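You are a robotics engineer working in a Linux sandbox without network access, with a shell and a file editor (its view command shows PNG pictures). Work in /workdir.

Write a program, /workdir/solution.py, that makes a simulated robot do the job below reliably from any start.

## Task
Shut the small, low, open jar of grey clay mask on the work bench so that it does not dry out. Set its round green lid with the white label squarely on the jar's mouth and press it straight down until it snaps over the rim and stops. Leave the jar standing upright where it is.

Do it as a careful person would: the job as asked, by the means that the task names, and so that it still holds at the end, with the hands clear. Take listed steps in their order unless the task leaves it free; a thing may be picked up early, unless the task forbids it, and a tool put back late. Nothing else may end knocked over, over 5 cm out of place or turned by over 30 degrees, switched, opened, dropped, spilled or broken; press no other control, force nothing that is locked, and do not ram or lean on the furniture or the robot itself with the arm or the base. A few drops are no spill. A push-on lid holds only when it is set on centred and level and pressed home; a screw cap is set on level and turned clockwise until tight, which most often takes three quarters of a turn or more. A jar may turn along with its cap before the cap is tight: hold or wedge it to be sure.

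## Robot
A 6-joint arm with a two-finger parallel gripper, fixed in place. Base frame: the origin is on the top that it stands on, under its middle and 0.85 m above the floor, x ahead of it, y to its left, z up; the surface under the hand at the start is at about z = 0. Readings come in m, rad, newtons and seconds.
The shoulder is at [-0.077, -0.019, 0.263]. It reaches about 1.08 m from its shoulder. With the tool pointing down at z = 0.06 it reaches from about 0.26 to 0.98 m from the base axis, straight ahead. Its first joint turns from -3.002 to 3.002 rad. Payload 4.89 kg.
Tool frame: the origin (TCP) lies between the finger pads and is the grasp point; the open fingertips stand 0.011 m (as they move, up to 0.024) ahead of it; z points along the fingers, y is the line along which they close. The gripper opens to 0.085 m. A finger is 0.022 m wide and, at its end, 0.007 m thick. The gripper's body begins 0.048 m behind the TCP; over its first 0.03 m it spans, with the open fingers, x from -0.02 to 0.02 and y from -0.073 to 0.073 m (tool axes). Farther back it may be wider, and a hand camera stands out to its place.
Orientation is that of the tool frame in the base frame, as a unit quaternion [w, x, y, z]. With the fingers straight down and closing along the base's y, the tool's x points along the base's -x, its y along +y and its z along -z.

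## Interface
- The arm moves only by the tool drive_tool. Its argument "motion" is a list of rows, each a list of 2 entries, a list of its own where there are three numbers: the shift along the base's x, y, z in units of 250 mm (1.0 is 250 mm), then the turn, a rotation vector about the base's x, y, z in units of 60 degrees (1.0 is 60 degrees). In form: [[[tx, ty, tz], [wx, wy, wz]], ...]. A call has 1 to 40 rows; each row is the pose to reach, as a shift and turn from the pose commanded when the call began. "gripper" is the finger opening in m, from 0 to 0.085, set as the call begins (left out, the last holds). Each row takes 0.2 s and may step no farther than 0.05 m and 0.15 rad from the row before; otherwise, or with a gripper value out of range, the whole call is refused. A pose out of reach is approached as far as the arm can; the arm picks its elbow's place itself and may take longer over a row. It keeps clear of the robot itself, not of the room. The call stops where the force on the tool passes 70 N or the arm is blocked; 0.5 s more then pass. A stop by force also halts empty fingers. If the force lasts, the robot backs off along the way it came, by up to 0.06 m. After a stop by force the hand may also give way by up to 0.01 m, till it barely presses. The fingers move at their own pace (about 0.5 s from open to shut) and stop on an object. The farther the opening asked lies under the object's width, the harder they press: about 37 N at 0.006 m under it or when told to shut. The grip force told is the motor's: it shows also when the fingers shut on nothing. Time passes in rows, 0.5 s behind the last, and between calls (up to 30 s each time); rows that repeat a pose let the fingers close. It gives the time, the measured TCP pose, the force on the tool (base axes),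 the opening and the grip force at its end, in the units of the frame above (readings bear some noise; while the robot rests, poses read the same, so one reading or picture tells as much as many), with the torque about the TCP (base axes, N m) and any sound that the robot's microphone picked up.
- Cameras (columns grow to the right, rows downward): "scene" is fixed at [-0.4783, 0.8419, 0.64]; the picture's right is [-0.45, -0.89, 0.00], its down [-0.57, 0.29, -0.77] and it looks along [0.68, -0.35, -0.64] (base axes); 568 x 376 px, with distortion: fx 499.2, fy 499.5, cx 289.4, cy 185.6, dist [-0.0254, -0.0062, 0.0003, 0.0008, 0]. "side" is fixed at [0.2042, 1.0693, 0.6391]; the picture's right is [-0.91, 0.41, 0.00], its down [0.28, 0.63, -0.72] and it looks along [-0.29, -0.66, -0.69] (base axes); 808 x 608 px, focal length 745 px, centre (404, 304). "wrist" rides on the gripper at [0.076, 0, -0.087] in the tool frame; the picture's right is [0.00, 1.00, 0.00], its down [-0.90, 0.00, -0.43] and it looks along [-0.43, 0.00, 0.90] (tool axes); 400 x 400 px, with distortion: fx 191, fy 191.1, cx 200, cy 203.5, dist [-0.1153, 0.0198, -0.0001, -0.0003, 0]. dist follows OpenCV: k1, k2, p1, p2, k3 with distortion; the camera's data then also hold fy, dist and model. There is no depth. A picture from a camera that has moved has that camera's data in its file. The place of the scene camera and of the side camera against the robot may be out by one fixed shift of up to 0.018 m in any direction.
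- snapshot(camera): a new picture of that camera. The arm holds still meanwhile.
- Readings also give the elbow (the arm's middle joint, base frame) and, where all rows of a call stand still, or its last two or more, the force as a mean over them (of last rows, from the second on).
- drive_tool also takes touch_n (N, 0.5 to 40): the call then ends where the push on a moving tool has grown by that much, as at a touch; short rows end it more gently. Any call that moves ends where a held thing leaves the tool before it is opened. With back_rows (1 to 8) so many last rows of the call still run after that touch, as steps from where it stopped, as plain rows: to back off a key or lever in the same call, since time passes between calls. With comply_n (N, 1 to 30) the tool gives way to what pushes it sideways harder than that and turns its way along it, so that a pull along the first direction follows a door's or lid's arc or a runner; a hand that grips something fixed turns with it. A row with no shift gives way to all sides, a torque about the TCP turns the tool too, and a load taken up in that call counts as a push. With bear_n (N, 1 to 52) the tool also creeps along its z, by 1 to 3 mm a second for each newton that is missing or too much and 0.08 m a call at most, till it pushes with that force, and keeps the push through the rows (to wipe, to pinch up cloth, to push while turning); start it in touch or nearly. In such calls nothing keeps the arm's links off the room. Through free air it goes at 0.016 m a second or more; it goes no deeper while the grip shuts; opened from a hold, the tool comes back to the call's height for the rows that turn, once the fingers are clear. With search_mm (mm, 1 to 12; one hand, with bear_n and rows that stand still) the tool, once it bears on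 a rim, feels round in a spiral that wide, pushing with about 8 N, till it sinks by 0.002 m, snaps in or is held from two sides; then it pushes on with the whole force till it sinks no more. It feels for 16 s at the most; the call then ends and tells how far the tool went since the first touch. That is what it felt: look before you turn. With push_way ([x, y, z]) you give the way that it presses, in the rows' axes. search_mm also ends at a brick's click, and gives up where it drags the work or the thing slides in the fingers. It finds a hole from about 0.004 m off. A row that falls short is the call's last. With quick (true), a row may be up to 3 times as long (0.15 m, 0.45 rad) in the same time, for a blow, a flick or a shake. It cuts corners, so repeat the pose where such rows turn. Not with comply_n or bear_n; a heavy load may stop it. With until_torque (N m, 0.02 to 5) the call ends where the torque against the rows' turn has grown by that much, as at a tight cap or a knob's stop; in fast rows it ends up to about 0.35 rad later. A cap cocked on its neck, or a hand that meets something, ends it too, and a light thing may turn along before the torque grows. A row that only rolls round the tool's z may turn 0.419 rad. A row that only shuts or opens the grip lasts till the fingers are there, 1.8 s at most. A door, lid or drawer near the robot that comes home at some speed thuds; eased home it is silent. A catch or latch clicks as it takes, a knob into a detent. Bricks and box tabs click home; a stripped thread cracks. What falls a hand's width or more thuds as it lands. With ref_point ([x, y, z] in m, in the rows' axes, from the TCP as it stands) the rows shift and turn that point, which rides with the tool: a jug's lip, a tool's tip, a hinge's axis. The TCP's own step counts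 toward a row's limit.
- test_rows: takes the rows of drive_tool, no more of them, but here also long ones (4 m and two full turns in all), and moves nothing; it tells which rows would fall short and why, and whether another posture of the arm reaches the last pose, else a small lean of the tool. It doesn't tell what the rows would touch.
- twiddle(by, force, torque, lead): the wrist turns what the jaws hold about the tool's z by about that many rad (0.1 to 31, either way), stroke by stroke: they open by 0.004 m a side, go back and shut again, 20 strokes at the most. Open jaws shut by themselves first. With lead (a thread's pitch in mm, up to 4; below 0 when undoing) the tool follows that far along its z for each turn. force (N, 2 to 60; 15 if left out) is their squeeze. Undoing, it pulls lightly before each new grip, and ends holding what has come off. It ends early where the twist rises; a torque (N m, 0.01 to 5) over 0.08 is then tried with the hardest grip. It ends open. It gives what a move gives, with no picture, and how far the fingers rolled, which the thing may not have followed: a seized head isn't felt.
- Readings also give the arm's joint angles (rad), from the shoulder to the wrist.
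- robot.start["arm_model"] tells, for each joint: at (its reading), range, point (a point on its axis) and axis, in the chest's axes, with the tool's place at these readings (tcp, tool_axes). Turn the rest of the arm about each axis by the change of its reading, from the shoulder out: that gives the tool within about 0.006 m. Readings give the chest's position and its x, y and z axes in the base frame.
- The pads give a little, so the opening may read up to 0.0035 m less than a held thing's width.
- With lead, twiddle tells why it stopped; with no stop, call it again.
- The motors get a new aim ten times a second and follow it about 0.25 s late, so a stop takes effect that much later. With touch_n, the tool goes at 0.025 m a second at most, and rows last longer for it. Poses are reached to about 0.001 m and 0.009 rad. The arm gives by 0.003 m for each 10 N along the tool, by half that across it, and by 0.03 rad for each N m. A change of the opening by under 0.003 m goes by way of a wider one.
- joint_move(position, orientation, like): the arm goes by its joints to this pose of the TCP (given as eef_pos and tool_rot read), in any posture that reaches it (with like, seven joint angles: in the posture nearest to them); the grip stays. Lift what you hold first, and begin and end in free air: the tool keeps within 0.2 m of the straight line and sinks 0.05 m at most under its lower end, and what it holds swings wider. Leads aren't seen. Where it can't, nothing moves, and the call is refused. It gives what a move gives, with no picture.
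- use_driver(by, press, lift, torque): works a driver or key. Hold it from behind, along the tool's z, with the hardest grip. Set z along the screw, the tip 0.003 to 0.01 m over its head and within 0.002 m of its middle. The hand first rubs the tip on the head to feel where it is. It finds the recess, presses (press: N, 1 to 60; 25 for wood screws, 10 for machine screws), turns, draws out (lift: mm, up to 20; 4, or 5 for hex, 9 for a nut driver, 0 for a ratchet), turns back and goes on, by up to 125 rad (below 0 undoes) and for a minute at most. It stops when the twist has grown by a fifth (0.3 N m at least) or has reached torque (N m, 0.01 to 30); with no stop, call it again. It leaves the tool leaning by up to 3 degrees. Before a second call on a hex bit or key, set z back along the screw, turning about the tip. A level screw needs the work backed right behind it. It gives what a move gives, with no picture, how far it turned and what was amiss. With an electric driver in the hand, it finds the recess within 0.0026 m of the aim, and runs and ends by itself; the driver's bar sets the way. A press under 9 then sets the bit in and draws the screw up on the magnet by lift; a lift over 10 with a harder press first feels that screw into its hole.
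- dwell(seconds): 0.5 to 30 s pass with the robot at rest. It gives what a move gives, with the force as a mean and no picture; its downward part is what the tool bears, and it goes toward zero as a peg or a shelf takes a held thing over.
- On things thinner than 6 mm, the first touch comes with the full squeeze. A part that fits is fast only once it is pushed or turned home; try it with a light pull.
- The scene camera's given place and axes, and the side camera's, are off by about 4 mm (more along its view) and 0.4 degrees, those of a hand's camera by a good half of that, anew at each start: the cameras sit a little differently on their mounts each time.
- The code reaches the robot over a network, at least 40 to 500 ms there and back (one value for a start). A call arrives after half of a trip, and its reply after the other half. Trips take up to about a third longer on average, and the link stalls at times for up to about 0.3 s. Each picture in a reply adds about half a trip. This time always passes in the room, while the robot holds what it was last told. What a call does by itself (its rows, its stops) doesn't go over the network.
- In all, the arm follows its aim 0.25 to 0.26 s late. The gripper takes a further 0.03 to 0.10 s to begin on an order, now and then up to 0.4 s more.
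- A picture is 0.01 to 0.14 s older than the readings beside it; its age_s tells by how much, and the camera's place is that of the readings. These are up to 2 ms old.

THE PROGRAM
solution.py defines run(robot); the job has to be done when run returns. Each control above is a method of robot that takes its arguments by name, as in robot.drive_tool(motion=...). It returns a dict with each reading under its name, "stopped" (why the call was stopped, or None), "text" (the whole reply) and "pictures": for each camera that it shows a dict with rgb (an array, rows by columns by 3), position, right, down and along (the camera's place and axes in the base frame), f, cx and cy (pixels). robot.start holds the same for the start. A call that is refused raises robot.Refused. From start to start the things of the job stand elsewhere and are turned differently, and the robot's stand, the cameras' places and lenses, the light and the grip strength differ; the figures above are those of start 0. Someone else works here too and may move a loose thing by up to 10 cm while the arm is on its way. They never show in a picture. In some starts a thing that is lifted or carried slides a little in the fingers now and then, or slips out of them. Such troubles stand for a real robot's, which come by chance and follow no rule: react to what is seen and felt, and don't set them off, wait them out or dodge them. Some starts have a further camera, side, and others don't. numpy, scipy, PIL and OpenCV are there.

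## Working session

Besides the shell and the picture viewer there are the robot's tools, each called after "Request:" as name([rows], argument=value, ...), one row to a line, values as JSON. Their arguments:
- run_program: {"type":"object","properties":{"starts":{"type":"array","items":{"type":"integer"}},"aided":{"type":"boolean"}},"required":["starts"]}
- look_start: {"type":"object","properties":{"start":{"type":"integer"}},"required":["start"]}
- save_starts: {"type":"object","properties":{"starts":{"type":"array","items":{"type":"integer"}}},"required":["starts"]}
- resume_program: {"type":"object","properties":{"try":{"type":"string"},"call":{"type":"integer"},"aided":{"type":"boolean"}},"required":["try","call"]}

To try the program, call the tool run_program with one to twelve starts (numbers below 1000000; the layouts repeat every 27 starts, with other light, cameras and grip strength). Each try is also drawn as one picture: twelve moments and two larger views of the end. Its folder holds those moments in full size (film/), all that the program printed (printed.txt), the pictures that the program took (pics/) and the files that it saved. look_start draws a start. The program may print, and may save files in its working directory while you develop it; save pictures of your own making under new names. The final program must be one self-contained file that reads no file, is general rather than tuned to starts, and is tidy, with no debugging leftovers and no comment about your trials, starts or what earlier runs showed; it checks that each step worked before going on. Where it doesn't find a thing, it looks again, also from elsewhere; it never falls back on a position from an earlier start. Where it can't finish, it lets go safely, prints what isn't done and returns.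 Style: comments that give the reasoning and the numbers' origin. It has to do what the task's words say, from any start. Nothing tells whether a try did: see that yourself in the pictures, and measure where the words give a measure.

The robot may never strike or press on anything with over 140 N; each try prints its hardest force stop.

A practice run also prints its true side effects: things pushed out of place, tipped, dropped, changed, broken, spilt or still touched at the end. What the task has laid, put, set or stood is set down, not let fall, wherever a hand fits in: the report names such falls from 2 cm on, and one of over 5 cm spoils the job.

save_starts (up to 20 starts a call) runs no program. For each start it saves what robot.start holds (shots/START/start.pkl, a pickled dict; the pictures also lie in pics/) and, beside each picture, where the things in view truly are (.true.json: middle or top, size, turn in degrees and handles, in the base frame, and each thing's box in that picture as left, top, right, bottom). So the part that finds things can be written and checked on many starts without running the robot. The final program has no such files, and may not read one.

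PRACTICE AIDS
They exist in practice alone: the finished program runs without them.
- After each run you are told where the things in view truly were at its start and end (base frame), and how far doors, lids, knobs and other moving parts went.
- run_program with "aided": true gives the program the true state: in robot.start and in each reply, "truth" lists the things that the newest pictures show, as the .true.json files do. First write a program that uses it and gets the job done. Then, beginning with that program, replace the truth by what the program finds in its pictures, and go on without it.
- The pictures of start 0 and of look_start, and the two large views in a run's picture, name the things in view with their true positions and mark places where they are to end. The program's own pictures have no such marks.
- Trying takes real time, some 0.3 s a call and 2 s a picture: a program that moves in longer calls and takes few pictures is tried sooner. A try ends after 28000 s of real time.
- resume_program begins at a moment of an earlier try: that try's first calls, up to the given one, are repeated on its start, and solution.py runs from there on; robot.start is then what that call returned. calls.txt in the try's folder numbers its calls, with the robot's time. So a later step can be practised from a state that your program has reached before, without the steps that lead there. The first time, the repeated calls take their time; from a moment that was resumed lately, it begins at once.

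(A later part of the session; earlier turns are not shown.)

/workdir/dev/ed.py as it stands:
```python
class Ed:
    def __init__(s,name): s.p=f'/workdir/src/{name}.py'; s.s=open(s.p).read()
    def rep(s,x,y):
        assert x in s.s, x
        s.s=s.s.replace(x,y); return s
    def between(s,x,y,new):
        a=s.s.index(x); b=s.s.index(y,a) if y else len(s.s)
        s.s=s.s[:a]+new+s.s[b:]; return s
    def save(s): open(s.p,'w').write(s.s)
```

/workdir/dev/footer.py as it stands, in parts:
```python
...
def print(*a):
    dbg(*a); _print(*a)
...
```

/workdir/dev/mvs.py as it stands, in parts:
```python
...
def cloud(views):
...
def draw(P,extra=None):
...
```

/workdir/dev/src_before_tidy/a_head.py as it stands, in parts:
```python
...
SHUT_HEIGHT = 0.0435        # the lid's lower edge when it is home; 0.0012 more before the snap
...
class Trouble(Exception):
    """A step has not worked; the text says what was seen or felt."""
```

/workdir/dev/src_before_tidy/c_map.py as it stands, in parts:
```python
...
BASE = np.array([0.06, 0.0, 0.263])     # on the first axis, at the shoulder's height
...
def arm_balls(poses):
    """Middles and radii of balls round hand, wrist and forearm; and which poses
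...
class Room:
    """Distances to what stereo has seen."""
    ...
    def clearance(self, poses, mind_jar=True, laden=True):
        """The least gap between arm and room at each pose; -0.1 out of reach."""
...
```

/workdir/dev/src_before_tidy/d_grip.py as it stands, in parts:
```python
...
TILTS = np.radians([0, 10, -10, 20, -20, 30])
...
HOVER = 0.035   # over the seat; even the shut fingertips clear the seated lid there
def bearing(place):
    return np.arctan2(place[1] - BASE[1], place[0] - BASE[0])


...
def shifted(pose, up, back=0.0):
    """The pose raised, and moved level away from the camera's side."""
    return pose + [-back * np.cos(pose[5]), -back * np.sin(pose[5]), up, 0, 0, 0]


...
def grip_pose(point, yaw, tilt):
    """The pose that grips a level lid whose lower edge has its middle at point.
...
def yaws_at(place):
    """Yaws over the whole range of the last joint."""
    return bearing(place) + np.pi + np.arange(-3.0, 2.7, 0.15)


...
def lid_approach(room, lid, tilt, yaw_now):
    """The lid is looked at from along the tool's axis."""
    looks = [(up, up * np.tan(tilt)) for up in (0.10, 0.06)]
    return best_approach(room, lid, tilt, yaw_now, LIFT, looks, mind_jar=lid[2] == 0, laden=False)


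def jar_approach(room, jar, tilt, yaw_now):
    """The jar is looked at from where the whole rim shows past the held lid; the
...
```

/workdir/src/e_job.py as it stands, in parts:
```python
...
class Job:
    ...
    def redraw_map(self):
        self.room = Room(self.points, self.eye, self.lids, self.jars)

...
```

View /workdir/runs/021_start2008/film.png

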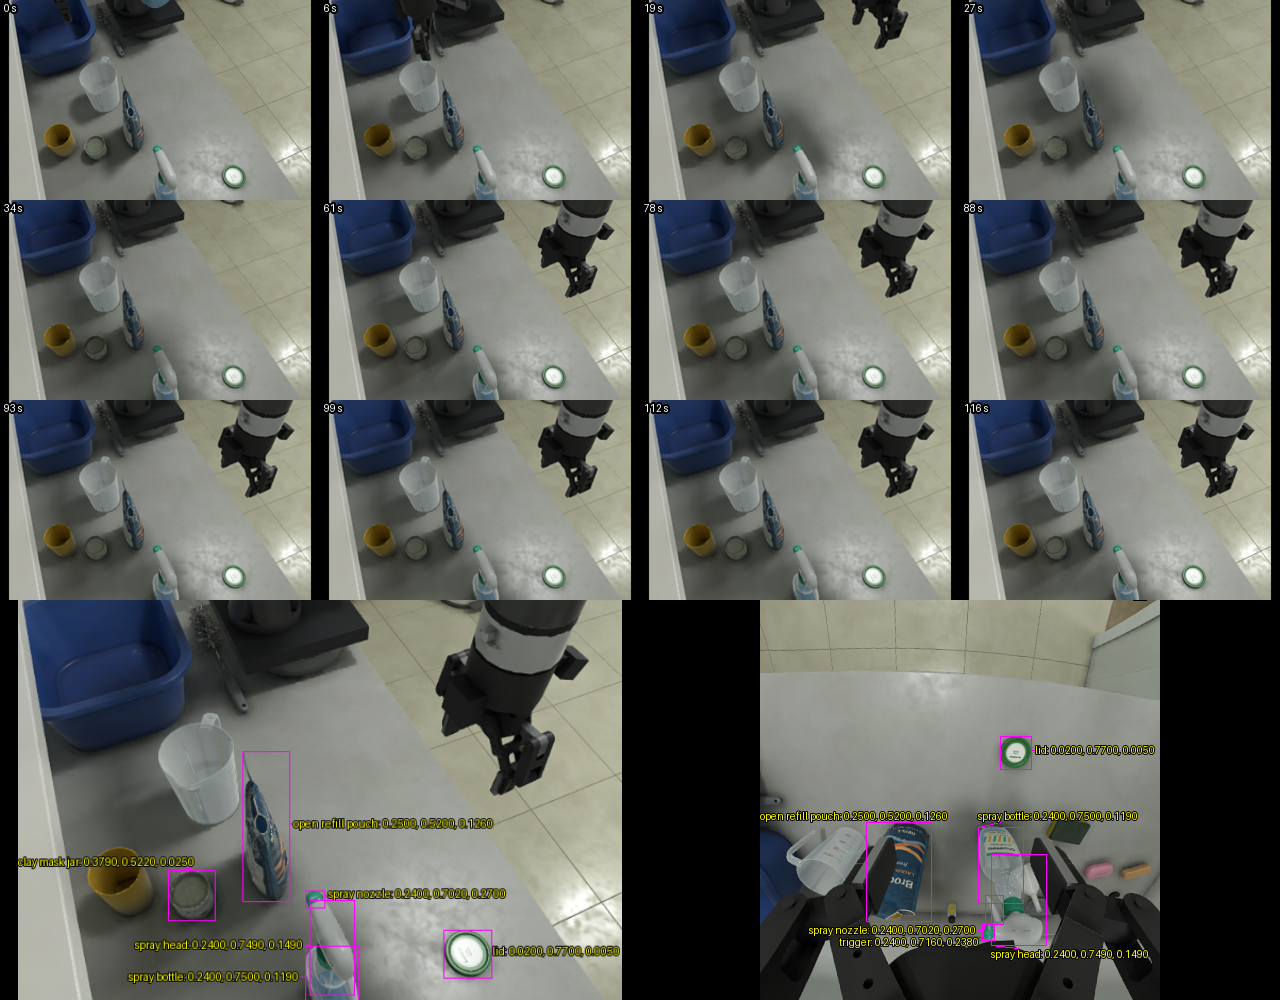

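```bash
cd /workdir && cat > dev/t_room.py <<'E'
import sys,pickle,glob
exec(''.join(open(f'/workdir/src/{f}.py').read() for f in('a_head','b_vision','c_map','d_grip')))
def dbg(*a): pass
np.set_printoptions(precision=3,suppress=True,linewidth=170)
if __name__=='__main__':
  for d in sys.argv[1:]:
    P,eye,lids,jars=pickle.load(open(d+'/cloud.pkl','rb'))
    if not isinstance(lids,list): lids=[np.append(lids[:2],0)]; jars=[jars]
    lids=[l for l in lids if l[2]==0]
    room=Room(P.astype(float),eye,lids,jars)
    print(d,np.array(jars[-1]),len(jars),np.array([jar_approach(room,jars[-1],t,np.pi)[0] for t in TILTS]),np.array([lid_approach(room,lids[-1],t,np.pi)[0] for t in TILTS[:1]]))
E
python3 dev/t_room.py runs/021_start2008 runs/01*_start10 runs/014_start1009 runs/021_start2007 runs/021_start2010; python3 - <<'E'
import pickle
print(pickle.load(open('/workdir/runs/021_start2008/cloud.pkl','rb'))[2:])
E
grep -n "def draw" -A25 dev/mvs.py
```

```text
runs/021_start2008 [0.374 0.522] 2 [-inf -inf -inf -inf -inf -inf] [0.028]
runs/010_start10 [0.379 0.521] 3 [0.013 0.015 0.014 0.013 0.012 0.014] [0.029]
runs/014_start1009 [0.379 0.522] 3 [0.013 0.013 0.013 0.012 0.01  0.013] [0.029]
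runs/021_start2007 [0.371 0.64 ] 3 [0.023 0.023 0.025 0.023 0.026 0.026] [0.029]
runs/021_start2010 [0.158 0.637] 4 [0.004  -inf 0.014 0.008 0.013 0.015] [0.028]
([array([0.01593119, 0.77655548, 0.        ]), array([0.01854963, 0.77056869, 0.        ]), array([-0.00931386,  0.6913133 ,  0.        ]), array([ 0.01926348,  0.77151976, -0.        ]), array([ 0.01984682,  0.77241785, -0.        ]), array([ 0.01983964,  0.77232159, -0.        ]), array([ 0.01969396,  0.77230329, -0.        ]), array([ 0.01965506,  0.77226352, -0.        ]), array([ 0.01939527,  0.77195281, -0.        ]), array([ 0.01994326,  0.77264649, -0.        ])], [array([0.38173617, 0.53288638]), array([0.37438248, 0.52192572])])
65:def draw(P,extra=None):
66-    S=700
67-    top=np.zeros((int(1.1*S),int(0.95*S),3),np.uint8); side=np.zeros((int(0.75*S),int(0.95*S),3),np.uint8);fr=np.zeros((int(1.1*S),int(0.75*S),3),np.uint8)
68-    P=P[(P[:,2]>0.012)&(P[:,2]<0.74)&(P[:,0]>-0.25)&(P[:,0]<0.69)&(P[:,1]>0.1)&(P[:,1]<1.19)]; P=P[np.argsort(P[:,2])]
69-    col=cv2.applyColorMap(np.clip(P[:,2]/0.55*255,0,255).astype(np.uint8)[:,None],cv2.COLORMAP_TURBO)[:,0]
70-    X=((P[:,0]+0.25)*S).astype(int);Y=((1.2-P[:,1])*S).astype(int);Z=((0.75-P[:,2])*S).astype(int)
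71-    for g in np.arange(0,1.2,0.1):
72-        k=int(g*S)
73-        top[k:k+1]=50; top[:,k+35:k+36]=50; side[:,k+35:k+36]=50; side[k+35:k+36]=50; fr[k:k+1]=50; fr[:,k+35:k+36]=50
74-    top[Y,X]=col; side[Z,X]=col; m=P[:,0]<0.4; fr[Y[m],Z[m]]=col[m]
75-    side=np.vstack([side,np.zeros((top.shape[0]-side.shape[0],side.shape[1],3),np.uint8)])
76-    return np.hstack([top,side,fr])
77-if __name__=='__main__':
78-    L=pickle.load(open(sys.argv[1]+'/log.pkl','rb'))
79-    Ps=[]
80-    for tag in('down','right'):
81-        vs=[View(r['pictures']['wrist']) for r in L[1:] if r.get('tag')==tag]
82-        t=time.time(); P,O,Q=cloud(vs); print(tag,len(P),time.time()-t); Ps.append(P)
83-    cv2.imwrite('dev/c.png',draw(np.concatenate(Ps)))
```

```bash
cd /workdir && cat > dev/t_room2.py <<'E'
import sys; sys.path.insert(0,'/workdir/dev')
from t_room import *
from mvs import draw
ims=[]
for d in sys.argv[1:]:
    P,eye,lids,jars=pickle.load(open(d+'/cloud.pkl','rb')); P=P.astype(float)
    lids=[l for l in lids if l[2]==0]
    room=Room(P,eye,lids,jars)
    Q=P[P[:,2]>0.018]; Q=Q[cKDTree(Q).query_ball_point(Q,0.01,return_length=True)>=15]
    ims.append(draw(Q)[150:650])
    for jar in (jars[-1],np.array([0.379,0.522])):
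      for t in TILTS:
        best=[]
        for yaw in yaws_at(jar):
            low=grip_pose(np.append(jar,SHUT_HEIGHT),yaw,t)
            way=np.linspace(low,shifted(low,HOVER),5)
            g=room.clearance(way,mind_jar=False); k=g.argmin()
            balls,radii,_=arm_balls(way[k:k+1]); cells=((balls[0]-room.corner)/room.VOXEL).T
            gg=ndimage.map_coordinates(room.distances,cells,order=1,mode='nearest')-radii
            best.append((g.min(),yaw,gg.argmin(),balls[0][gg.argmin()]))
        best.sort(key=lambda b:-b[0])
        print(d,jar,np.degrees(t).round(),[(round(b[0],4),round(b[1],2),int(b[2]),b[3]) for b in best[:2]])
cv2.imwrite('/workdir/dev/c.png',np.vstack(ims))
E
python3 dev/t_room2.py runs/021_start2008 runs/014_start1009 | sed 's/np.float64//g; s/array//g'
```

```text
runs/021_start2008 [0.374 0.522] 0.0 [((-0.0407), (1.17), 45, ([0.296, 0.256, 0.486])), ((-0.0407), (1.32), 45, ([0.296, 0.256, 0.486]))]
runs/021_start2008 [0.374 0.522] 10.0 [((-0.0275), (1.17), 44, ([0.292, 0.239, 0.474])), ((-0.0288), (1.32), 44, ([0.295, 0.237, 0.475]))]
runs/021_start2008 [0.374 0.522] -10.0 [((-0.0273), (4.17), 44, ([0.29 , 0.242, 0.474])), ((-0.0276), (4.32), 44, ([0.292, 0.239, 0.474]))]
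runs/021_start2008 [0.374 0.522] 20.0 [((-0.0129), (1.62), 44, ([0.302, 0.211, 0.467])), ((-0.0134), (6.72), 45, ([0.264, 0.249, 0.468]))]
runs/021_start2008 [0.374 0.522] -20.0 [((-0.011), (3.72), 45, ([0.27 , 0.246, 0.461])), ((-0.0123), (4.17), 6, ([0.416, 0.484, 0.096]))]
runs/021_start2008 [0.374 0.522] 30.0 [((-0.0095), (1.92), 45, ([0.321, 0.188, 0.462])), ((-0.0129), (1.77), 13, ([0.433, 0.501, 0.117]))]
runs/021_start2008 [0.379 0.522] 0.0 [((-0.0408), (1.16), 45, ([0.296, 0.254, 0.491])), ((-0.0408), (1.31), 45, ([0.296, 0.254, 0.491]))]
runs/021_start2008 [0.379 0.522] 10.0 [((-0.0291), (1.16), 44, ([0.295, 0.24 , 0.474])), ((-0.0296), (1.31), 44, ([0.298, 0.238, 0.474]))]
runs/021_start2008 [0.379 0.522] -10.0 [((-0.0285), (4.16), 44, ([0.292, 0.242, 0.473])), ((-0.029), (4.01), 44, ([0.29 , 0.245, 0.473]))]
runs/021_start2008 [0.379 0.522] 20.0 [((-0.0143), (1.61), 44, ([0.304, 0.211, 0.467])), ((-0.0148), (6.71), 45, ([0.266, 0.249, 0.467]))]
runs/021_start2008 [0.379 0.522] -20.0 [((-0.0123), (3.71), 45, ([0.269, 0.243, 0.467])), ((-0.0145), (4.76), 44, ([0.305, 0.211, 0.467]))]
runs/021_start2008 [0.379 0.522] 30.0 [((-0.0107), (1.91), 45, ([0.324, 0.188, 0.462])), ((-0.0121), (1.76), 13, ([0.437, 0.501, 0.117]))]
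runs/014_start1009 [0.379 0.522] 0.0 [((0.0192), (5.66), 2, ([0.403, 0.52 , 0.048])), ((0.0173), (5.81), 3, ([0.392, 0.502, 0.048]))]
runs/014_start1009 [0.379 0.522] 10.0 [((0.0209), (2.51), 1, ([0.401, 0.521, 0.046])), ((0.0193), (2.66), 0, ([0.39 , 0.503, 0.046]))]
runs/014_start1009 [0.379 0.522] -10.0 [((0.0151), (6.11), 13, ([0.381, 0.468, 0.122])), ((0.0146), (5.21), 24, ([0.425, 0.439, 0.146]))]
runs/014_start1009 [0.379 0.522] 20.0 [((0.0161), (2.36), 15, ([0.413, 0.524, 0.128])), ((0.0131), (4.91), 2, ([0.396, 0.501, 0.058]))]
runs/014_start1009 [0.379 0.522] -20.0 [((0.0132), (1.76), 1, ([0.396, 0.501, 0.058])), ((0.0116), (1.91), 1, ([0.399, 0.504, 0.058]))]
runs/014_start1009 [0.379 0.522] 30.0 [((0.0139), (4.91), 2, ([0.396, 0.503, 0.063])), ((0.0126), (4.76), 4, ([0.426, 0.523, 0.06 ]))]
runs/014_start1009 [0.379 0.522] 0.0 [((0.0195), (5.66), 2, ([0.402, 0.52 , 0.048])), ((0.0177), (5.81), 3, ([0.391, 0.502, 0.048]))]
runs/014_start1009 [0.379 0.522] 10.0 [((0.0211), (2.51), 1, ([0.401, 0.521, 0.046])), ((0.0197), (2.66), 0, ([0.389, 0.503, 0.046]))]
runs/014_start1009 [0.379 0.522] -10.0 [((0.0155), (6.11), 13, ([0.381, 0.468, 0.122])), ((0.0149), (1.76), 1, ([0.395, 0.503, 0.053]))]
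runs/014_start1009 [0.379 0.522] 20.0 [((0.0163), (2.36), 15, ([0.413, 0.524, 0.128])), ((0.0135), (4.91), 2, ([0.396, 0.501, 0.058]))]
runs/014_start1009 [0.379 0.522] -20.0 [((0.0136), (1.76), 1, ([0.395, 0.501, 0.058])), ((0.012), (1.91), 1, ([0.398, 0.504, 0.058]))]
runs/014_start1009 [0.379 0.522] 30.0 [((0.0143), (4.91), 2, ([0.395, 0.503, 0.063])), ((0.013), (4.76), 4, ([0.426, 0.523, 0.06 ]))]
```

View /workdir/dev/c.png

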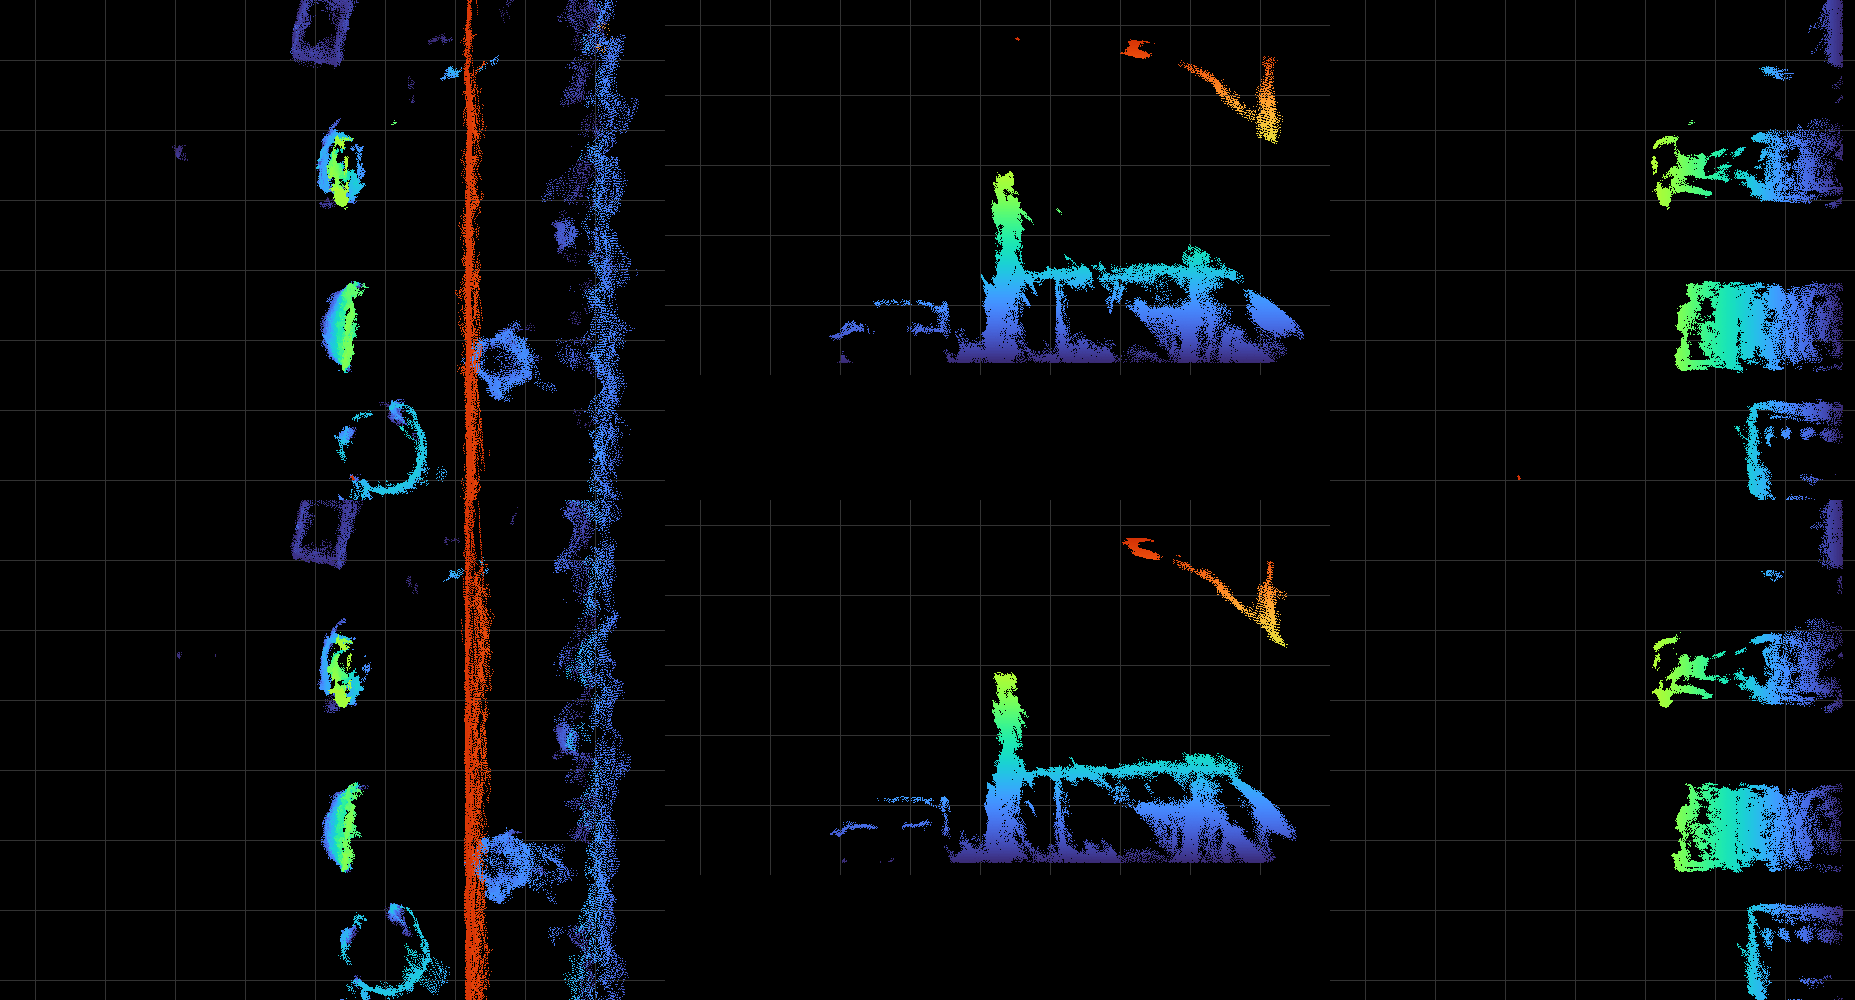

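```bash
cd /workdir && cat > dev/t_speck.py <<'E'
import sys; sys.path.insert(0,'/workdir/dev')
from t_room import *
rows=[]
for f in sorted(glob.glob('/workdir/runs/0[12]*/cloud.pkl')):
    P,eye,lids,jars=pickle.load(open(f,'rb')); P=P.astype(float)
    if not isinstance(lids,list): continue
    def beside(places,gap): return cKDTree(np.array(places)[:,:2]).query(P[:,:2])[0]>gap
    P=P[(P[:,2]>0.018)&beside([BASE],0.25)&(beside(lids,0.055)|(P[:,2]>0.05))&(beside(jars,0.055)|(P[:,2]>0.11))]
    n=cKDTree(P).query_ball_point(P,0.01,return_length=True)
    Q=P[n>=15]
    m=cKDTree(Q).query_ball_point(Q,0.03,return_length=True)
    places=np.array([BASE[:2],lids[-1][:2],jars[-1]]); lo,hi=places.min(0)-0.2,places.max(0)+0.2
    inside=((Q[:,:2]>lo)&(Q[:,:2]<hi)).all(1)
    S=Q[(m<100)&(Q[:,2]>0.06)&inside]; ms=m[(m<100)&(Q[:,2]>0.06)&inside]
    out=[]
    while len(S):
        k=np.linalg.norm(S-S[0],axis=1)<0.04
        out.append('(%.2f %.2f %.2f) %d/%d'%(*S[k].mean(0),k.sum(),ms[k].max())); S=S[~k]; ms=ms[~k]
    print(f.split('/')[-2],'lid %.2f %.2f'%tuple(lids[0][:2]),len(Q),'|'.join(out))
E
python3 dev/t_speck.py | cut -c1-330
```

```text
010_start10 lid 0.02 0.77 129741 (0.25 0.31 0.08) 35/68|(0.28 0.17 0.06) 21/80|(0.29 0.26 0.11) 3/70|(0.54 0.48 0.07) 9/84|(0.52 -0.04 0.15) 5/98|(0.54 -0.00 0.17) 30/99|(0.54 0.43 0.07) 32/99|(0.57 0.31 0.10) 4/83|(0.47 0.15 0.10) 2/72|(0.56 0.45 0.47) 16/16|(0.53 0.16 0.11) 4/88
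010_start17 lid 0.02 0.77 129020 (0.17 0.94 0.07) 7/98|(0.26 0.78 0.10) 10/99|(0.26 0.15 0.14) 33/89|(0.30 0.30 0.09) 35/63
010_start2 lid 0.02 0.77 136949 (0.28 0.18 0.07) 26/83|(0.25 0.30 0.10) 6/99|(0.26 0.78 0.08) 4/95|(0.31 0.81 0.24) 27/27|(0.26 0.30 0.48) 17/17|(0.31 0.18 0.15) 22/97|(0.32 0.65 0.10) 1/88
010_start23 lid 0.02 0.78 123621 (0.26 0.25 0.13) 11/99|(0.27 0.75 0.10) 19/97|(0.28 0.15 0.13) 30/98
010_start26 lid 0.02 0.82 135754 (0.16 0.24 0.08) 45/45|(0.28 0.13 0.12) 1/1|(0.34 0.71 0.10) 20/99
010_start28 lid 0.02 0.87 122596 (0.28 0.13 0.07) 46/67|(0.29 0.17 0.07) 28/51|(0.24 0.19 0.15) 51/98|(0.23 0.19 0.16) 3/88|(0.38 0.95 0.11) 11/58|(0.40 0.98 0.12) 56/58|(0.48 -0.02 0.11) 50/99|(0.52 -0.01 0.07) 13/21|(0.52 0.57 0.06) 2/92|(0.51 0.15 0.17) 2/98|(0.45 0.30 0.45) 8/98|(0.42 0.16 0.46) 27/95|(0.40 0.13 0.48) 17/28|
011_start4 lid 0.02 0.87 143988 (0.26 0.87 0.11) 1/93
011_start5 lid 0.02 0.82 120824 (0.26 0.16 0.10) 2/94
011_start8 lid 0.02 0.82 129098 (0.29 0.11 0.06) 4/35
012_start4 lid 0.02 0.87 143123 (0.25 0.16 0.12) 8/95
012_start5 lid 0.02 0.82 122102 (0.26 0.16 0.11) 5/99
012_start8 lid 0.02 0.82 129715 (0.25 0.31 0.08) 1/98|(0.28 0.12 0.07) 29/32
013_start11 lid 0.02 0.81 130330 (0.25 0.38 0.14) 4/99|(0.28 0.19 0.11) 8/93
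013_start13 lid 0.02 0.81 118108 (0.24 0.31 0.09) 8/97
013_start14 lid 0.02 0.87 130378 (0.24 0.17 0.13) 15/90|(0.26 0.41 0.10) 5/98
013_start16 lid 0.02 0.77 123586 (0.26 0.30 0.06) 15/60|(0.25 0.45 0.06) 3/90|(0.25 0.36 0.14) 12/94
013_start18 lid 0.02 0.82 129374 (0.24 0.37 0.08) 1/98
013_start19 lid 0.01 0.82 132931 
013_start20 lid 0.02 0.77 133211 (0.25 0.29 0.17) 3/89|(0.23 0.29 0.48) 34/34
013_start21 lid 0.02 0.77 122900 (0.26 0.78 0.08) 5/97|(0.26 0.24 0.12) 2/99|(0.26 0.32 0.10) 15/81|(0.25 0.74 0.28) 5/99
013_start22 lid 0.02 0.82 142084 (0.24 0.31 0.07) 7/99
013_start24 lid 0.03 0.82 122062 (0.26 0.36 0.08) 2/96|(0.24 0.31 0.10) 21/97|(0.30 0.35 0.09) 8/30
013_start25 lid 0.02 0.77 128102 (0.26 0.16 0.14) 8/99
013_start6 lid 0.01 0.82 135824 
014_start1001 lid 0.02 0.77 134775 (0.25 0.31 0.09) 10/99|(0.28 0.76 0.09) 8/93
014_start1002 lid 0.02 0.82 131699 (0.24 0.37 0.15) 1/99
014_start1003 lid 0.02 0.87 142378 (0.22 0.19 0.16) 17/95
014_start1004 lid 0.02 0.81 129907 
014_start1005 lid 0.01 0.83 124868 (0.28 0.13 0.09) 14/14
014_start1006 lid 0.62 -0.02 120385 
014_start1008 lid 0.02 0.77 131751 (0.27 0.76 0.09) 95/97|(0.24 0.33 0.14) 3/94|(0.27 0.73 0.10) 3/90|(0.26 0.15 0.14) 16/40|(0.54 0.24 0.07) 43/71|(0.53 0.42 0.08) 16/99|(0.57 0.28 0.13) 23/99|(0.55 0.35 0.14) 10/99|(0.48 0.05 0.45) 27/72|(0.32 0.19 0.15) 7/94|(0.25 0.74 0.28) 5/98|(0.39 0.29 0.11) 1/92|(0.47 0.15 0.11) 9/99|(0
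014_start1009 lid 0.02 0.77 129723 (0.25 0.30 0.08) 1/99|(0.54 0.37 0.08) 62/99|(0.49 0.04 0.45) 39/99|(0.45 0.12 0.46) 20/98|(0.45 0.21 0.45) 7/96|(0.43 0.08 0.47) 7/94|(0.30 0.15 0.14) 1/72|(0.33 0.35 0.17) 2/95|(0.52 0.17 0.11) 4/90|(0.54 0.42 0.08) 18/94|(0.56 0.55 0.06) 3/61|(0.56 0.63 0.13) 17/99|(0.58 0.67 0.12) 1/83|(0.4
014_start1010 lid 0.01 0.82 129965 (0.26 0.16 0.12) 10/81
014_start1011 lid 0.02 0.87 119764 (0.28 0.18 0.08) 20/20|(0.27 0.84 0.10) 5/91|(0.25 0.19 0.13) 2/86|(0.26 0.49 0.15) 2/94
014_start1012 lid 0.02 0.82 135578 
016_start1003 lid 0.02 0.87 143333 (0.25 0.20 0.10) 5/98|(0.26 0.87 0.11) 21/89
016_start1004 lid 0.02 0.81 129752 
016_start1007 lid 0.03 0.83 127901 (0.24 0.38 0.15) 11/96|(0.28 0.27 0.11) 27/28|(0.27 0.44 0.14) 3/88|(0.32 0.42 0.17) 3/91
016_start1012 lid 0.02 0.82 122290 (0.23 0.18 0.16) 3/90
016_start16 lid 0.02 0.77 120611 (0.26 0.30 0.07) 38/96|(0.28 0.18 0.07) 19/65|(0.25 0.46 0.07) 13/97|(0.26 0.78 0.09) 32/98|(0.24 0.33 0.14) 1/98|(0.28 0.25 0.11) 1/56|(0.29 0.18 0.15) 67/67|(0.34 0.18 0.14) 34/67|(0.56 0.47 0.07) 51/98|(0.58 0.56 0.11) 32/95|(0.61 -0.15 0.12) 13/30|(0.60 -0.12 0.13) 36/98|(0.65 0.01 0.33) 15/9
016_start22 lid 0.02 0.82 143279 
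017_start1003 lid 0.02 0.87 132826 
017_start1004 lid 0.02 0.81 130154 
017_start1007 lid 0.03 0.83 123821 (0.24 0.37 0.14) 18/99|(0.32 0.42 0.17) 9/97
018_start1007 lid 0.03 0.83 123864 (0.23 0.38 0.15) 13/98|(0.32 0.42 0.17) 7/99
018_start1012 lid 0.02 0.82 134409 
018_start16 lid 0.02 0.77 117672 (0.25 0.30 0.07) 36/60|(0.24 0.37 0.14) 79/99|(0.25 0.46 0.06) 5/91
018_start22 lid 0.02 0.82 135117 
019_start1012 lid 0.02 0.82 128945 
019_start16 lid 0.02 0.77 117029 (0.26 0.30 0.07) 29/49|(0.23 0.37 0.13) 7/97|(0.25 0.46 0.06) 3/89
019_start22 lid 0.02 0.82 140253 
020_start2001 lid 0.03 0.82 120732 (0.24 0.38 0.14) 22/95
020_start2002 lid 0.02 0.87 140458 
020_start2003 lid 0.02 0.82 124808 
020_start2004 lid 0.02 0.81 136272 (0.27 0.15 0.10) 44/99
020_start2005 lid 0.62 -0.02 106164 (0.61 -0.18 0.14) 10/90
020_start2006 lid 0.02 0.82 122661 (0.24 0.17 0.15) 20/98
021_start2003 lid 0.02 0.82 125605 
021_start2007 lid 0.02 0.77 124503 (0.25 0.30 0.09) 11/99|(0.29 0.17 0.06) 3/58|(0.25 0.77 0.10) 1/90|(0.25 0.45 0.06) 3/94|(0.52 0.03 0.43) 16/96|(0.34 0.17 0.14) 9/95|(0.38 0.15 0.11) 22/96|(0.39 0.29 0.12) 9/9|(0.54 0.48 0.07) 2/96|(0.45 0.27 0.48) 7/98|(0.43 0.15 0.11) 4/6|(0.53 0.05 0.15) 1/97|(0.45 0.39 0.48) 2/93|(0.57 0.
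021_start2008 lid 0.02 0.78 130796 (0.17 0.92 0.06) 5/96|(0.26 0.30 0.07) 52/85|(0.32 0.38 0.17) 3/98|(0.38 0.31 0.12) 24/84|(0.45 0.90 0.11) 51/62|(0.31 0.81 0.23) 16/16|(0.54 0.43 0.08) 29/86|(0.54 -0.02 0.16) 14/94|(0.53 0.06 0.18) 16/97|(0.51 0.04 0.43) 31/97|(0.25 0.30 0.48) 20/20|(0.42 0.10 0.47) 14/98|(0.42 0.19 0.47) 29/
021_start2009 lid 0.01 0.81 135402 (0.27 0.14 0.09) 56/85
021_start2010 lid 0.02 0.86 129172 (0.17 0.26 0.06) 24/67|(0.35 0.38 0.13) 2/97
021_start2011 lid 0.01 0.82 131687 
021_start2012 lid 0.03 0.89 125498 (0.28 0.15 0.07) 49/94|(0.26 0.68 0.08) 2/94|(0.27 0.68 0.10) 1/82
021_start2013 lid 0.02 0.82 136346 (0.26 0.83 0.08) 9/96|(0.25 0.82 0.11) 3/97
```

```bash
cd /workdir && python3 - <<'E'
import sys; sys.path.insert(0,'dev')
from ed import Ed
e=Ed('a_head')
e.rep('''    """A step has not worked; the text says what was seen or felt."""
''','''    """A step has not worked; the text says what was seen or felt."""


class Unmapped(Trouble):
    """A trouble that calls for a new survey of the bench."""
''').save()
e=Ed('c_map')
e.between('''        # A real edge gives dozens''','''        behind = (high''','''        # A real edge gives dozens of points to the centimetre, a false match few.
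        points = crowded(points, 15, 0.01)
        # What hangs higher, like a shelf, is large and shows only its front: fill in behind it.
        low = points[points[:, 2] <= self.TALLEST]
        high = crowded(points[points[:, 2] > self.TALLEST], 100, 0.08)
''')
e.rep('np.concatenate([points] + [high','np.concatenate([low] + [high')
e.rep('''class Room:''','''def crowded(points, count, radius):
    """Those of the points that have so many within the radius."""
    return points[cKDTree(points).query(points, [count])[0][:, 0] <= radius]


class Room:''')
e.rep('raise Trouble("the map shows','raise Unmapped("the map shows')
e.save()
e=Ed('d_grip'); e.rep('raise Trouble("the map shows','raise Unmapped("the map shows').save()
e=Ed('e_job')
e.rep('raise Trouble("the map shows','raise Unmapped("the map shows')
e.rep('raise Trouble("the jar is nowhere','raise Unmapped("the jar is nowhere')
e.rep('raise Trouble("the jar is not where','raise Unmapped("the jar is not where')
e.rep('''        self.veer = 0.0     # of the survey's heading, to look from elsewhere
''','''        self.surveys = 0
        self.needs_survey = True
''')
e.rep('''        heading = max(bearing(place) for place in self.lids[:1] + self.jars[:1]) + self.veer
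''','''        heading = max(bearing(place) for place in self.lids[:1] + self.jars[:1])
        heading += 0.1 * (self.surveys % 3)     # a repeat looks from elsewhere
        self.surveys += 1
''')
e.rep('''            self.veer = 0.25 - self.veer
''','')
e.rep('''        self.redraw_map()
        return views
''','''        self.redraw_map()
        self.needs_survey = False
        return views
''')
e.rep('''        if self.room is None or self.jar_lost:
''','''        if self.needs_survey:
''')
e.rep('''            print(f"Trouble: {trouble}.")
''','''            print(f"Trouble: {trouble}.")
            self.needs_survey |= isinstance(trouble, Unmapped)
''')
e.save()
E
python3 - <<'E'
import sys; sys.path.insert(0,'/workdir/dev')
from t_room import *
print(crowded(np.zeros((0,3)),100,0.08).shape, crowded(np.zeros((5,3)),100,0.08).shape)
for f in sorted(glob.glob('/workdir/runs/0[12]*/cloud.pkl')):
    P,eye,lids,jars=pickle.load(open(f,'rb')); P=P.astype(float)
    P=P[P[:,2]>0.34]; P=P[np.linalg.norm(P[:,:2]-BASE[:2],axis=1)>0.25]; P=crowded(P,15,0.01); H=P[P[:,2]>0.36]
    S=H[cKDTree(H).query(H,[100])[0][:,0]>0.08]; out=[]
    while len(S):
        k=np.linalg.norm(S-S[0],axis=1)<0.06
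        out.append('(%.2f %.2f %.2f) %d'%(*S[k].mean(0),k.sum())); S=S[~k]
    if out: print(f.split('/')[-2],len(H),'|'.join(out)[:200])
E
python3 dev/t_room.py runs/021_start2008 runs/01*_start10 runs/014_start1009 runs/021_start2007 runs/021_start2010
```

```text
(0, 3) (0, 3)
010_start10 23191 (0.59 0.81 0.46) 8|(0.54 1.16 0.47) 4|(0.42 1.19 0.47) 12|(0.56 0.45 0.47) 16
010_start17 21795 (0.62 1.27 0.40) 91|(0.57 0.28 0.47) 51|(0.42 1.12 0.47) 4|(0.65 1.29 0.39) 1
010_start2 22847 (0.26 0.30 0.48) 17|(0.57 0.66 0.46) 44|(0.56 0.29 0.47) 35|(0.59 0.80 0.46) 7|(0.42 1.18 0.47) 23
010_start23 22098 (0.57 0.50 0.47) 34|(0.57 0.68 0.47) 30|(0.57 0.78 0.47) 48|(0.59 0.85 0.39) 1|(0.43 1.19 0.47) 2
010_start26 23131 (0.62 -0.09 0.40) 16|(0.61 0.80 0.39) 5|(0.57 0.61 0.46) 19|(0.58 0.83 0.47) 1|(0.60 1.22 0.39) 5
010_start28 21242 (0.61 -0.03 0.39) 90|(0.82 -0.25 0.44) 4|(0.57 0.00 0.40) 6|(0.61 1.35 0.40) 79|(0.54 1.27 0.47) 3
011_start4 19581 (0.63 1.02 0.39) 14|(0.63 0.93 0.39) 27|(0.43 1.28 0.47) 53
011_start8 22112 (0.63 -0.09 0.39) 79|(0.59 0.72 0.47) 28|(0.73 0.31 0.36) 4|(0.65 1.50 0.39) 1
012_start4 19345 (0.63 0.92 0.39) 3|(0.42 1.28 0.47) 37
012_start5 22270 (0.64 0.63 0.46) 3|(0.63 1.32 0.39) 30|(0.61 1.44 0.39) 75|(0.56 1.37 0.46) 6|(0.54 0.97 0.41) 1
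013_start11 21812 (0.62 -0.09 0.41) 17|(0.59 0.95 0.39) 15|(0.67 0.20 0.37) 3
013_start13 21687 (0.59 -0.08 0.39) 43|(0.61 -0.08 0.41) 33|(0.68 0.97 0.37) 2|(0.57 0.44 0.47) 19|(0.56 0.49 0.47) 6|(0.42 1.17 0.47) 11
013_start14 23262 (0.60 0.64 0.46) 14|(0.57 0.77 0.47) 32|(0.58 0.90 0.47) 50|(0.63 1.39 0.39) 93
013_start16 25318 (0.58 0.66 0.46) 14|(0.48 1.12 0.47) 4|(0.42 1.18 0.47) 19
013_start18 22689 (0.62 -0.09 0.39) 43|(0.61 0.56 0.46) 7|(0.59 0.73 0.46) 38|(0.70 0.28 0.36) 15|(0.60 1.29 0.40) 43|(0.43 1.16 0.47) 30
013_start19 23819 (0.63 -0.09 0.40) 76|(0.53 0.53 0.47) 21|(0.63 1.33 0.39) 17|(0.61 1.31 0.40) 42|(0.54 1.21 0.47) 26|(0.57 0.95 0.40) 26|(0.42 1.16 0.47) 7
013_start20 16711 (0.64 0.67 0.39) 13|(0.64 0.81 0.39) 81|(0.23 0.29 0.48) 34|(0.73 0.01 0.36) 4|(0.44 1.18 0.46) 5|(0.63 0.86 0.39) 15
013_start21 21797 (0.59 0.79 0.47) 53|(0.57 0.67 0.47) 5|(0.70 0.27 0.37) 5|(0.53 1.15 0.47) 41|(0.42 1.19 0.47) 21|(0.58 0.54 0.47) 1
013_start22 22443 (0.60 -0.08 0.37) 18|(0.58 0.73 0.47) 8|(0.42 1.23 0.47) 15|(0.51 1.20 0.47) 1
013_start24 22013 (0.61 -0.09 0.39) 59|(0.64 -0.11 0.40) 17
013_start25 24313 (0.42 1.18 0.47) 3
013_start6 25247 (0.60 -0.07 0.40) 50|(0.56 0.38 0.47) 3|(0.53 1.19 0.47) 13|(0.56 0.49 0.47) 1
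014_start1001 23980 (0.57 0.80 0.46) 41|(0.57 0.46 0.47) 18|(0.42 1.19 0.47) 20
014_start1002 21957 (0.58 0.88 0.39) 4|(0.60 0.95 0.39) 31|(0.63 0.72 0.46) 8|(0.56 0.70 0.47) 9|(0.58 1.25 0.40) 2|(0.57 0.61 0.47) 24|(0.58 0.64 0.47) 4|(0.57 1.23 0.46) 3|(0.42 1.17 0.47) 20
014_start1003 19573 (0.62 -0.04 0.41) 83|(0.44 1.21 0.47) 11|(0.43 1.30 0.47) 3
014_start1004 20043 (0.60 -0.08 0.40) 47|(0.63 0.91 0.39) 3|(0.64 0.99 0.38) 55|(0.57 0.57 0.47) 3
014_start1005 19366 (0.60 0.58 0.46) 33|(0.59 0.82 0.46) 10|(0.41 1.14 0.47) 4|(0.53 1.19 0.47) 2
014_start1008 23492 (0.53 1.14 0.47) 10|(0.41 1.11 0.47) 6|(0.72 1.04 0.36) 1
014_start1009 22815 (0.42 1.18 0.47) 41
014_start1010 22275 (0.60 -0.07 0.39) 50
014_start1011 21931 (0.58 -0.00 0.40) 99|(0.57 0.77 0.47) 14|(0.61 1.36 0.40) 54|(0.86 -0.29 0.43) 1
014_start1012 21692 (0.63 -0.10 0.40) 79|(0.58 1.25 0.41) 15|(0.57 0.59 0.47) 12
016_start1003 20290 (0.57 0.97 0.40) 46|(0.57 0.03 0.47) 1|(0.44 1.21 0.47) 2|(0.44 1.30 0.47) 68
016_start1004 19589 (0.62 -0.09 0.41) 47|(0.59 0.87 0.40) 29|(0.60 0.96 0.39) 27|(0.54 1.23 0.47) 19|(0.43 1.15 0.47) 1
016_start1012 19082 (0.65 -0.12 0.40) 52
016_start16 24648 (0.57 0.80 0.46) 4|(0.43 1.19 0.47) 12|(0.54 1.13 0.47) 6
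016_start22 22455 (0.61 -0.08 0.39) 40|(0.63 0.98 0.38) 32|(0.59 0.89 0.40) 27|(0.59 0.83 0.40) 2|(0.56 0.61 0.47) 13|(0.42 1.23 0.47) 23
017_start1003 17755 (0.43 1.18 0.47) 3
017_start1004 20040 (0.60 0.89 0.39) 64|(0.60 0.97 0.39) 16|(0.61 -0.08 0.41) 5|(0.64 0.59 0.46) 1|(0.63 1.34 0.39) 94|(0.56 1.20 0.40) 6|(0.43 1.14 0.47) 29
017_start1007 21943 (0.64 -0.10 0.40) 45|(0.61 0.91 0.39) 18|(0.61 0.97 0.39) 10|(0.51 1.01 0.47) 6
018_start1007 22378 (0.63 0.74 0.38) 3|(0.62 0.90 0.39) 24|(0.59 0.83 0.46) 1|(0.59 0.32 0.46) 7|(0.42 1.16 0.47) 2
018_start1012 21001 (0.60 0.84 0.40) 5
018_start16 22300 (0.60 0.66 0.46) 7|(0.59 0.76 0.46) 12|(0.62 1.26 0.39) 61|(0.55 1.28 0.46) 10
018_start22 21060 (0.60 -0.07 0.39) 46|(0.58 0.73 0.46) 2|(0.60 0.97 0.39) 12
019_start1012 19638 (0.61 -0.08 0.41) 32|(0.42 1.16 0.47) 6
019_start16 23614 (0.58 0.66 0.46) 11|(0.52 1.17 0.47) 14|(0.59 0.79 0.46) 18|(0.43 1.19 0.47) 46
019_start22 21058 (0.57 -0.05 0.39) 35|(0.63 -0.10 0.40) 18|(0.56 0.56 0.47) 10|(0.42 1.23 0.47) 4
020_start2001 21381 (0.64 0.94 0.38) 37|(0.63 0.98 0.38) 5|(0.60 0.59 0.46) 20|(0.61 0.85 0.39) 27|(0.62 1.44 0.38) 82
020_start2003 23719 (0.63 -0.09 0.40) 60
020_start2004 20052 (0.63 -0.10 0.39) 34|(0.63 0.93 0.39) 29|(0.64 0.98 0.39) 40|(0.43 1.14 0.47) 7|(0.62 1.44 0.38) 79
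020_start2005 13735 (0.91 -0.51 0.43) 3
020_start2006 20389 (0.62 0.95 0.39) 13
021_start2003 22904 (0.63 -0.10 0.40) 40|(0.63 0.82 0.38) 47|(0.58 0.72 0.46) 8
021_start2007 21036 (0.43 1.18 0.47) 72
021_start2008 20087 (0.25 0.30 0.48) 20|(0.61 0.93 0.39) 25
021_start2009 21681 (0.60 0.91 0.39) 5|(0.60 0.60 0.47) 14|(0.60 0.94 0.39) 8|(0.58 0.84 0.47) 43|(0.53 1.32 0.46) 2
021_start2010 25961 (0.64 0.79 0.38) 54|(0.64 1.38 0.39) 42
021_start2011 25547 (0.62 0.93 0.39) 56|(0.56 0.51 0.47) 36|(0.68 0.19 0.37) 3
021_start2012 25510 (0.61 -0.03 0.39) 73|(0.62 1.02 0.39) 32|(0.62 1.37 0.40) 71|(0.54 0.04 0.46) 1|(0.54 1.24 0.47) 8
021_start2013 18373 (0.62 -0.09 0.39) 72|(0.65 -0.11 0.40) 23|(0.59 0.58 0.46) 26|(0.58 0.55 0.46) 11
runs/021_start2008 [0.374 0.522] 2 [0.014 0.01  0.013 0.01  0.01  0.01 ] [0.028]
runs/010_start10 [0.379 0.521] 3 [0.013 0.015 0.014 0.013 0.012 0.014] [0.029]
runs/014_start1009 [0.379 0.522] 3 [0.013 0.013 0.013 0.012 0.01  0.013] [0.029]
runs/021_start2007 [0.371 0.64 ] 3 [0.023 0.023 0.025 0.023 0.026 0.026] [0.029]
runs/021_start2010 [0.158 0.637] 4 [0.004  -inf 0.014 0.008 0.013 0.015] [0.028]
```

```bash
cd /workdir && cat > dev/final.sh <<'E'
cd /workdir; cat src/a_head.py src/b_vision.py src/c_map.py src/d_grip.py src/e_job.py | grep -vE '^\s*dbg\(' > solution.py; python3 -c "import solution" && wc -l solution.py
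E
sh dev/final.sh; awk 'length>100{print FILENAME":"FNR": "length": "$0}' src/*.py | grep -v 'dbg('; python3 -m pyflakes solution.py 2>&1 | head; python3 -m pycodestyle --max-line-length=100 solution.py 2>&1 | head -30; sed -n '/^class Job/,/def redraw_map/p' src/e_job.py
```

```text
1329 solution.py
src/b_vision.py:114: 103:     return np.sqrt(np.maximum(1.5 * ring_mean(green, 0, 0.036) - 6 * ring_mean(green, 0.06, 0.075), 0))
src/d_grip.py:38: 102:     off_middle = np.sign(tilt) * (HALF_FINGER - 0.0015 / max(abs(np.sin(tilt)), 0.0015 / HALF_FINGER))
src/d_grip.py:86: 103:     merits = [min(lid_approach(room, lid, tilt, yaw_now)[0], jar_approach(room, jar, tilt, yaw_now)[0])
src/d_grip.py:128: 103:                          - 0.03 * abs(beside) - 0.002 * abs(lean - tilt) - 0.0015 * abs(yaw - yaw_now))
src/e_job.py:59: 101:         self.drive([row(pose[:3] - self.place, turn) for pose, turn in zip(poses, turns)], **options)
src/e_job.py:260: 106:         for scores_of, height, reach in [(lid_scores, LID_HEIGHT, 1.0)] + [(green_scores, 0.02, 0.3)] * 3:
python3.13: No module named pyflakes
python3.13: No module named pycodestyle
class Job:

    def __init__(self, robot):
        self.arm = Arm(robot)
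        self.lids = []      # where the middle of the lid's lower edge was seen lying
        self.jars = []      # where the jar's axis was seen
        self.jar_lost = True
        self.surveys = 0
        self.needs_survey = True
        self.points = self.eye = self.room = None
        self.tilt = 0.0     # of the hand when the lid in it is level
        self.spot = None    # where the lid was first taken from the bench
        self.held = None    # the lid's lower middle and its normal, in tool axes
        self.aim = np.zeros(2)  # from the jar's axis as seen to its axis as felt

    # -- finding things

    def sight(self, views):
        """Note where these views show the lid and the jar."""
        lid = find(lid_scores, LID_HEIGHT, views)
        jar = find(jar_scores, CLAY_HEIGHT, views)
        if lid is not None:
            self.lids.append(np.append(lid, 0.0))
        if jar is not None:
            self.jars.append(jar)
            self.jar_lost = False

    def first_look(self):
        """Find the lid, and leave the hand high over the things on the bench."""
        arm = self.arm
        self.sight([View(picture, camera == "wrist")
                    for camera, picture in arm.robot.start["pictures"].items()])
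        # What hangs over the bench is not known yet, so draw in a little while rising,
        # unless that leans the elbow back into the robot's body.
        heading, out = bearing(arm.place), np.linalg.norm((arm.place - BASE)[:2])
        for change in np.arange(-0.04 * (out > 0.38), 0.1, 0.02):
            high = survey_pose(heading, out + change, 0.0, OVER_ALL, 0.0)[:3]
            if arm.reaches(high):
                break
        arm.move(np.r_[high, arm.pose[3:]])
        for turn in (0.5, 1.0, 1.5, None):
            if not self.lids:
                self.sight(arm.views())
            if self.lids:
                return
            if turn:
                arm.move(survey_pose(heading + turn, 0.55, 0.0, OVER_ALL, 0.0))
        raise Trouble("the lid is nowhere to be seen")

    def survey(self):
        """Map the bench from two rows of pictures along the left edge of the work: one
        looking down, one looking right, where the arm's wrist hangs. The rows zigzag,
        since stereo is blind to edges that run along the camera's way."""
        arm = self.arm
        heading = max(bearing(place) for place in self.lids[:1] + self.jars[:1])
        heading += 0.1 * (self.surveys % 3)     # a repeat looks from elsewhere
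        self.surveys += 1
        outs = np.linspace(0.44, 0.75, 7)
        tracks = ([survey_pose(heading, out, 0.04 * (-1) ** (k // 2), 0.38 + 0.06 * (k % 2), -0.2)
                   for k, out in enumerate(outs[::-1])],
                  [survey_pose(heading, out, -0.08, 0.52 + 0.07 * (k % 2), -0.95)
                   for k, out in enumerate(outs)])
        if self.room is not None:
            self.fly(tracks[0][0])
        elif np.linalg.norm((arm.place - BASE)[:2]) < 0.42:
            # From so close in, a straight way would lean the elbow back into the body.
            arm.move(survey_pose((heading + bearing(arm.place)) / 2, 0.47, 0.0, OVER_ALL, 0.0))
        rows = [], []
        for track, views in zip(tracks, rows):
            for pose in track:
                arm.move(pose)
                views.append(arm.view())
        error = mount_error(rows[0] + rows[1], arm.place, arm.axes)
        arm.eye_error += error
        dbg("  mount", (error * 1000).round(1))
        rows = [[view.moved(error) for view in views] for views in rows]
        arm.move(survey_pose(heading, 0.65, 0.0, OVER_ALL, 0.0))
        self.points = np.concatenate([stereo(views) for views in rows])
        self.eye = np.mean([view.position for view in rows[1]], 0)
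        views = rows[0] + rows[1] + arm.views()
        self.sight(views)
        if self.jar_lost:
            raise Unmapped("the jar is nowhere to be seen")
        self.redraw_map()
        self.needs_survey = False
        return views

    def redraw_map(self):
```

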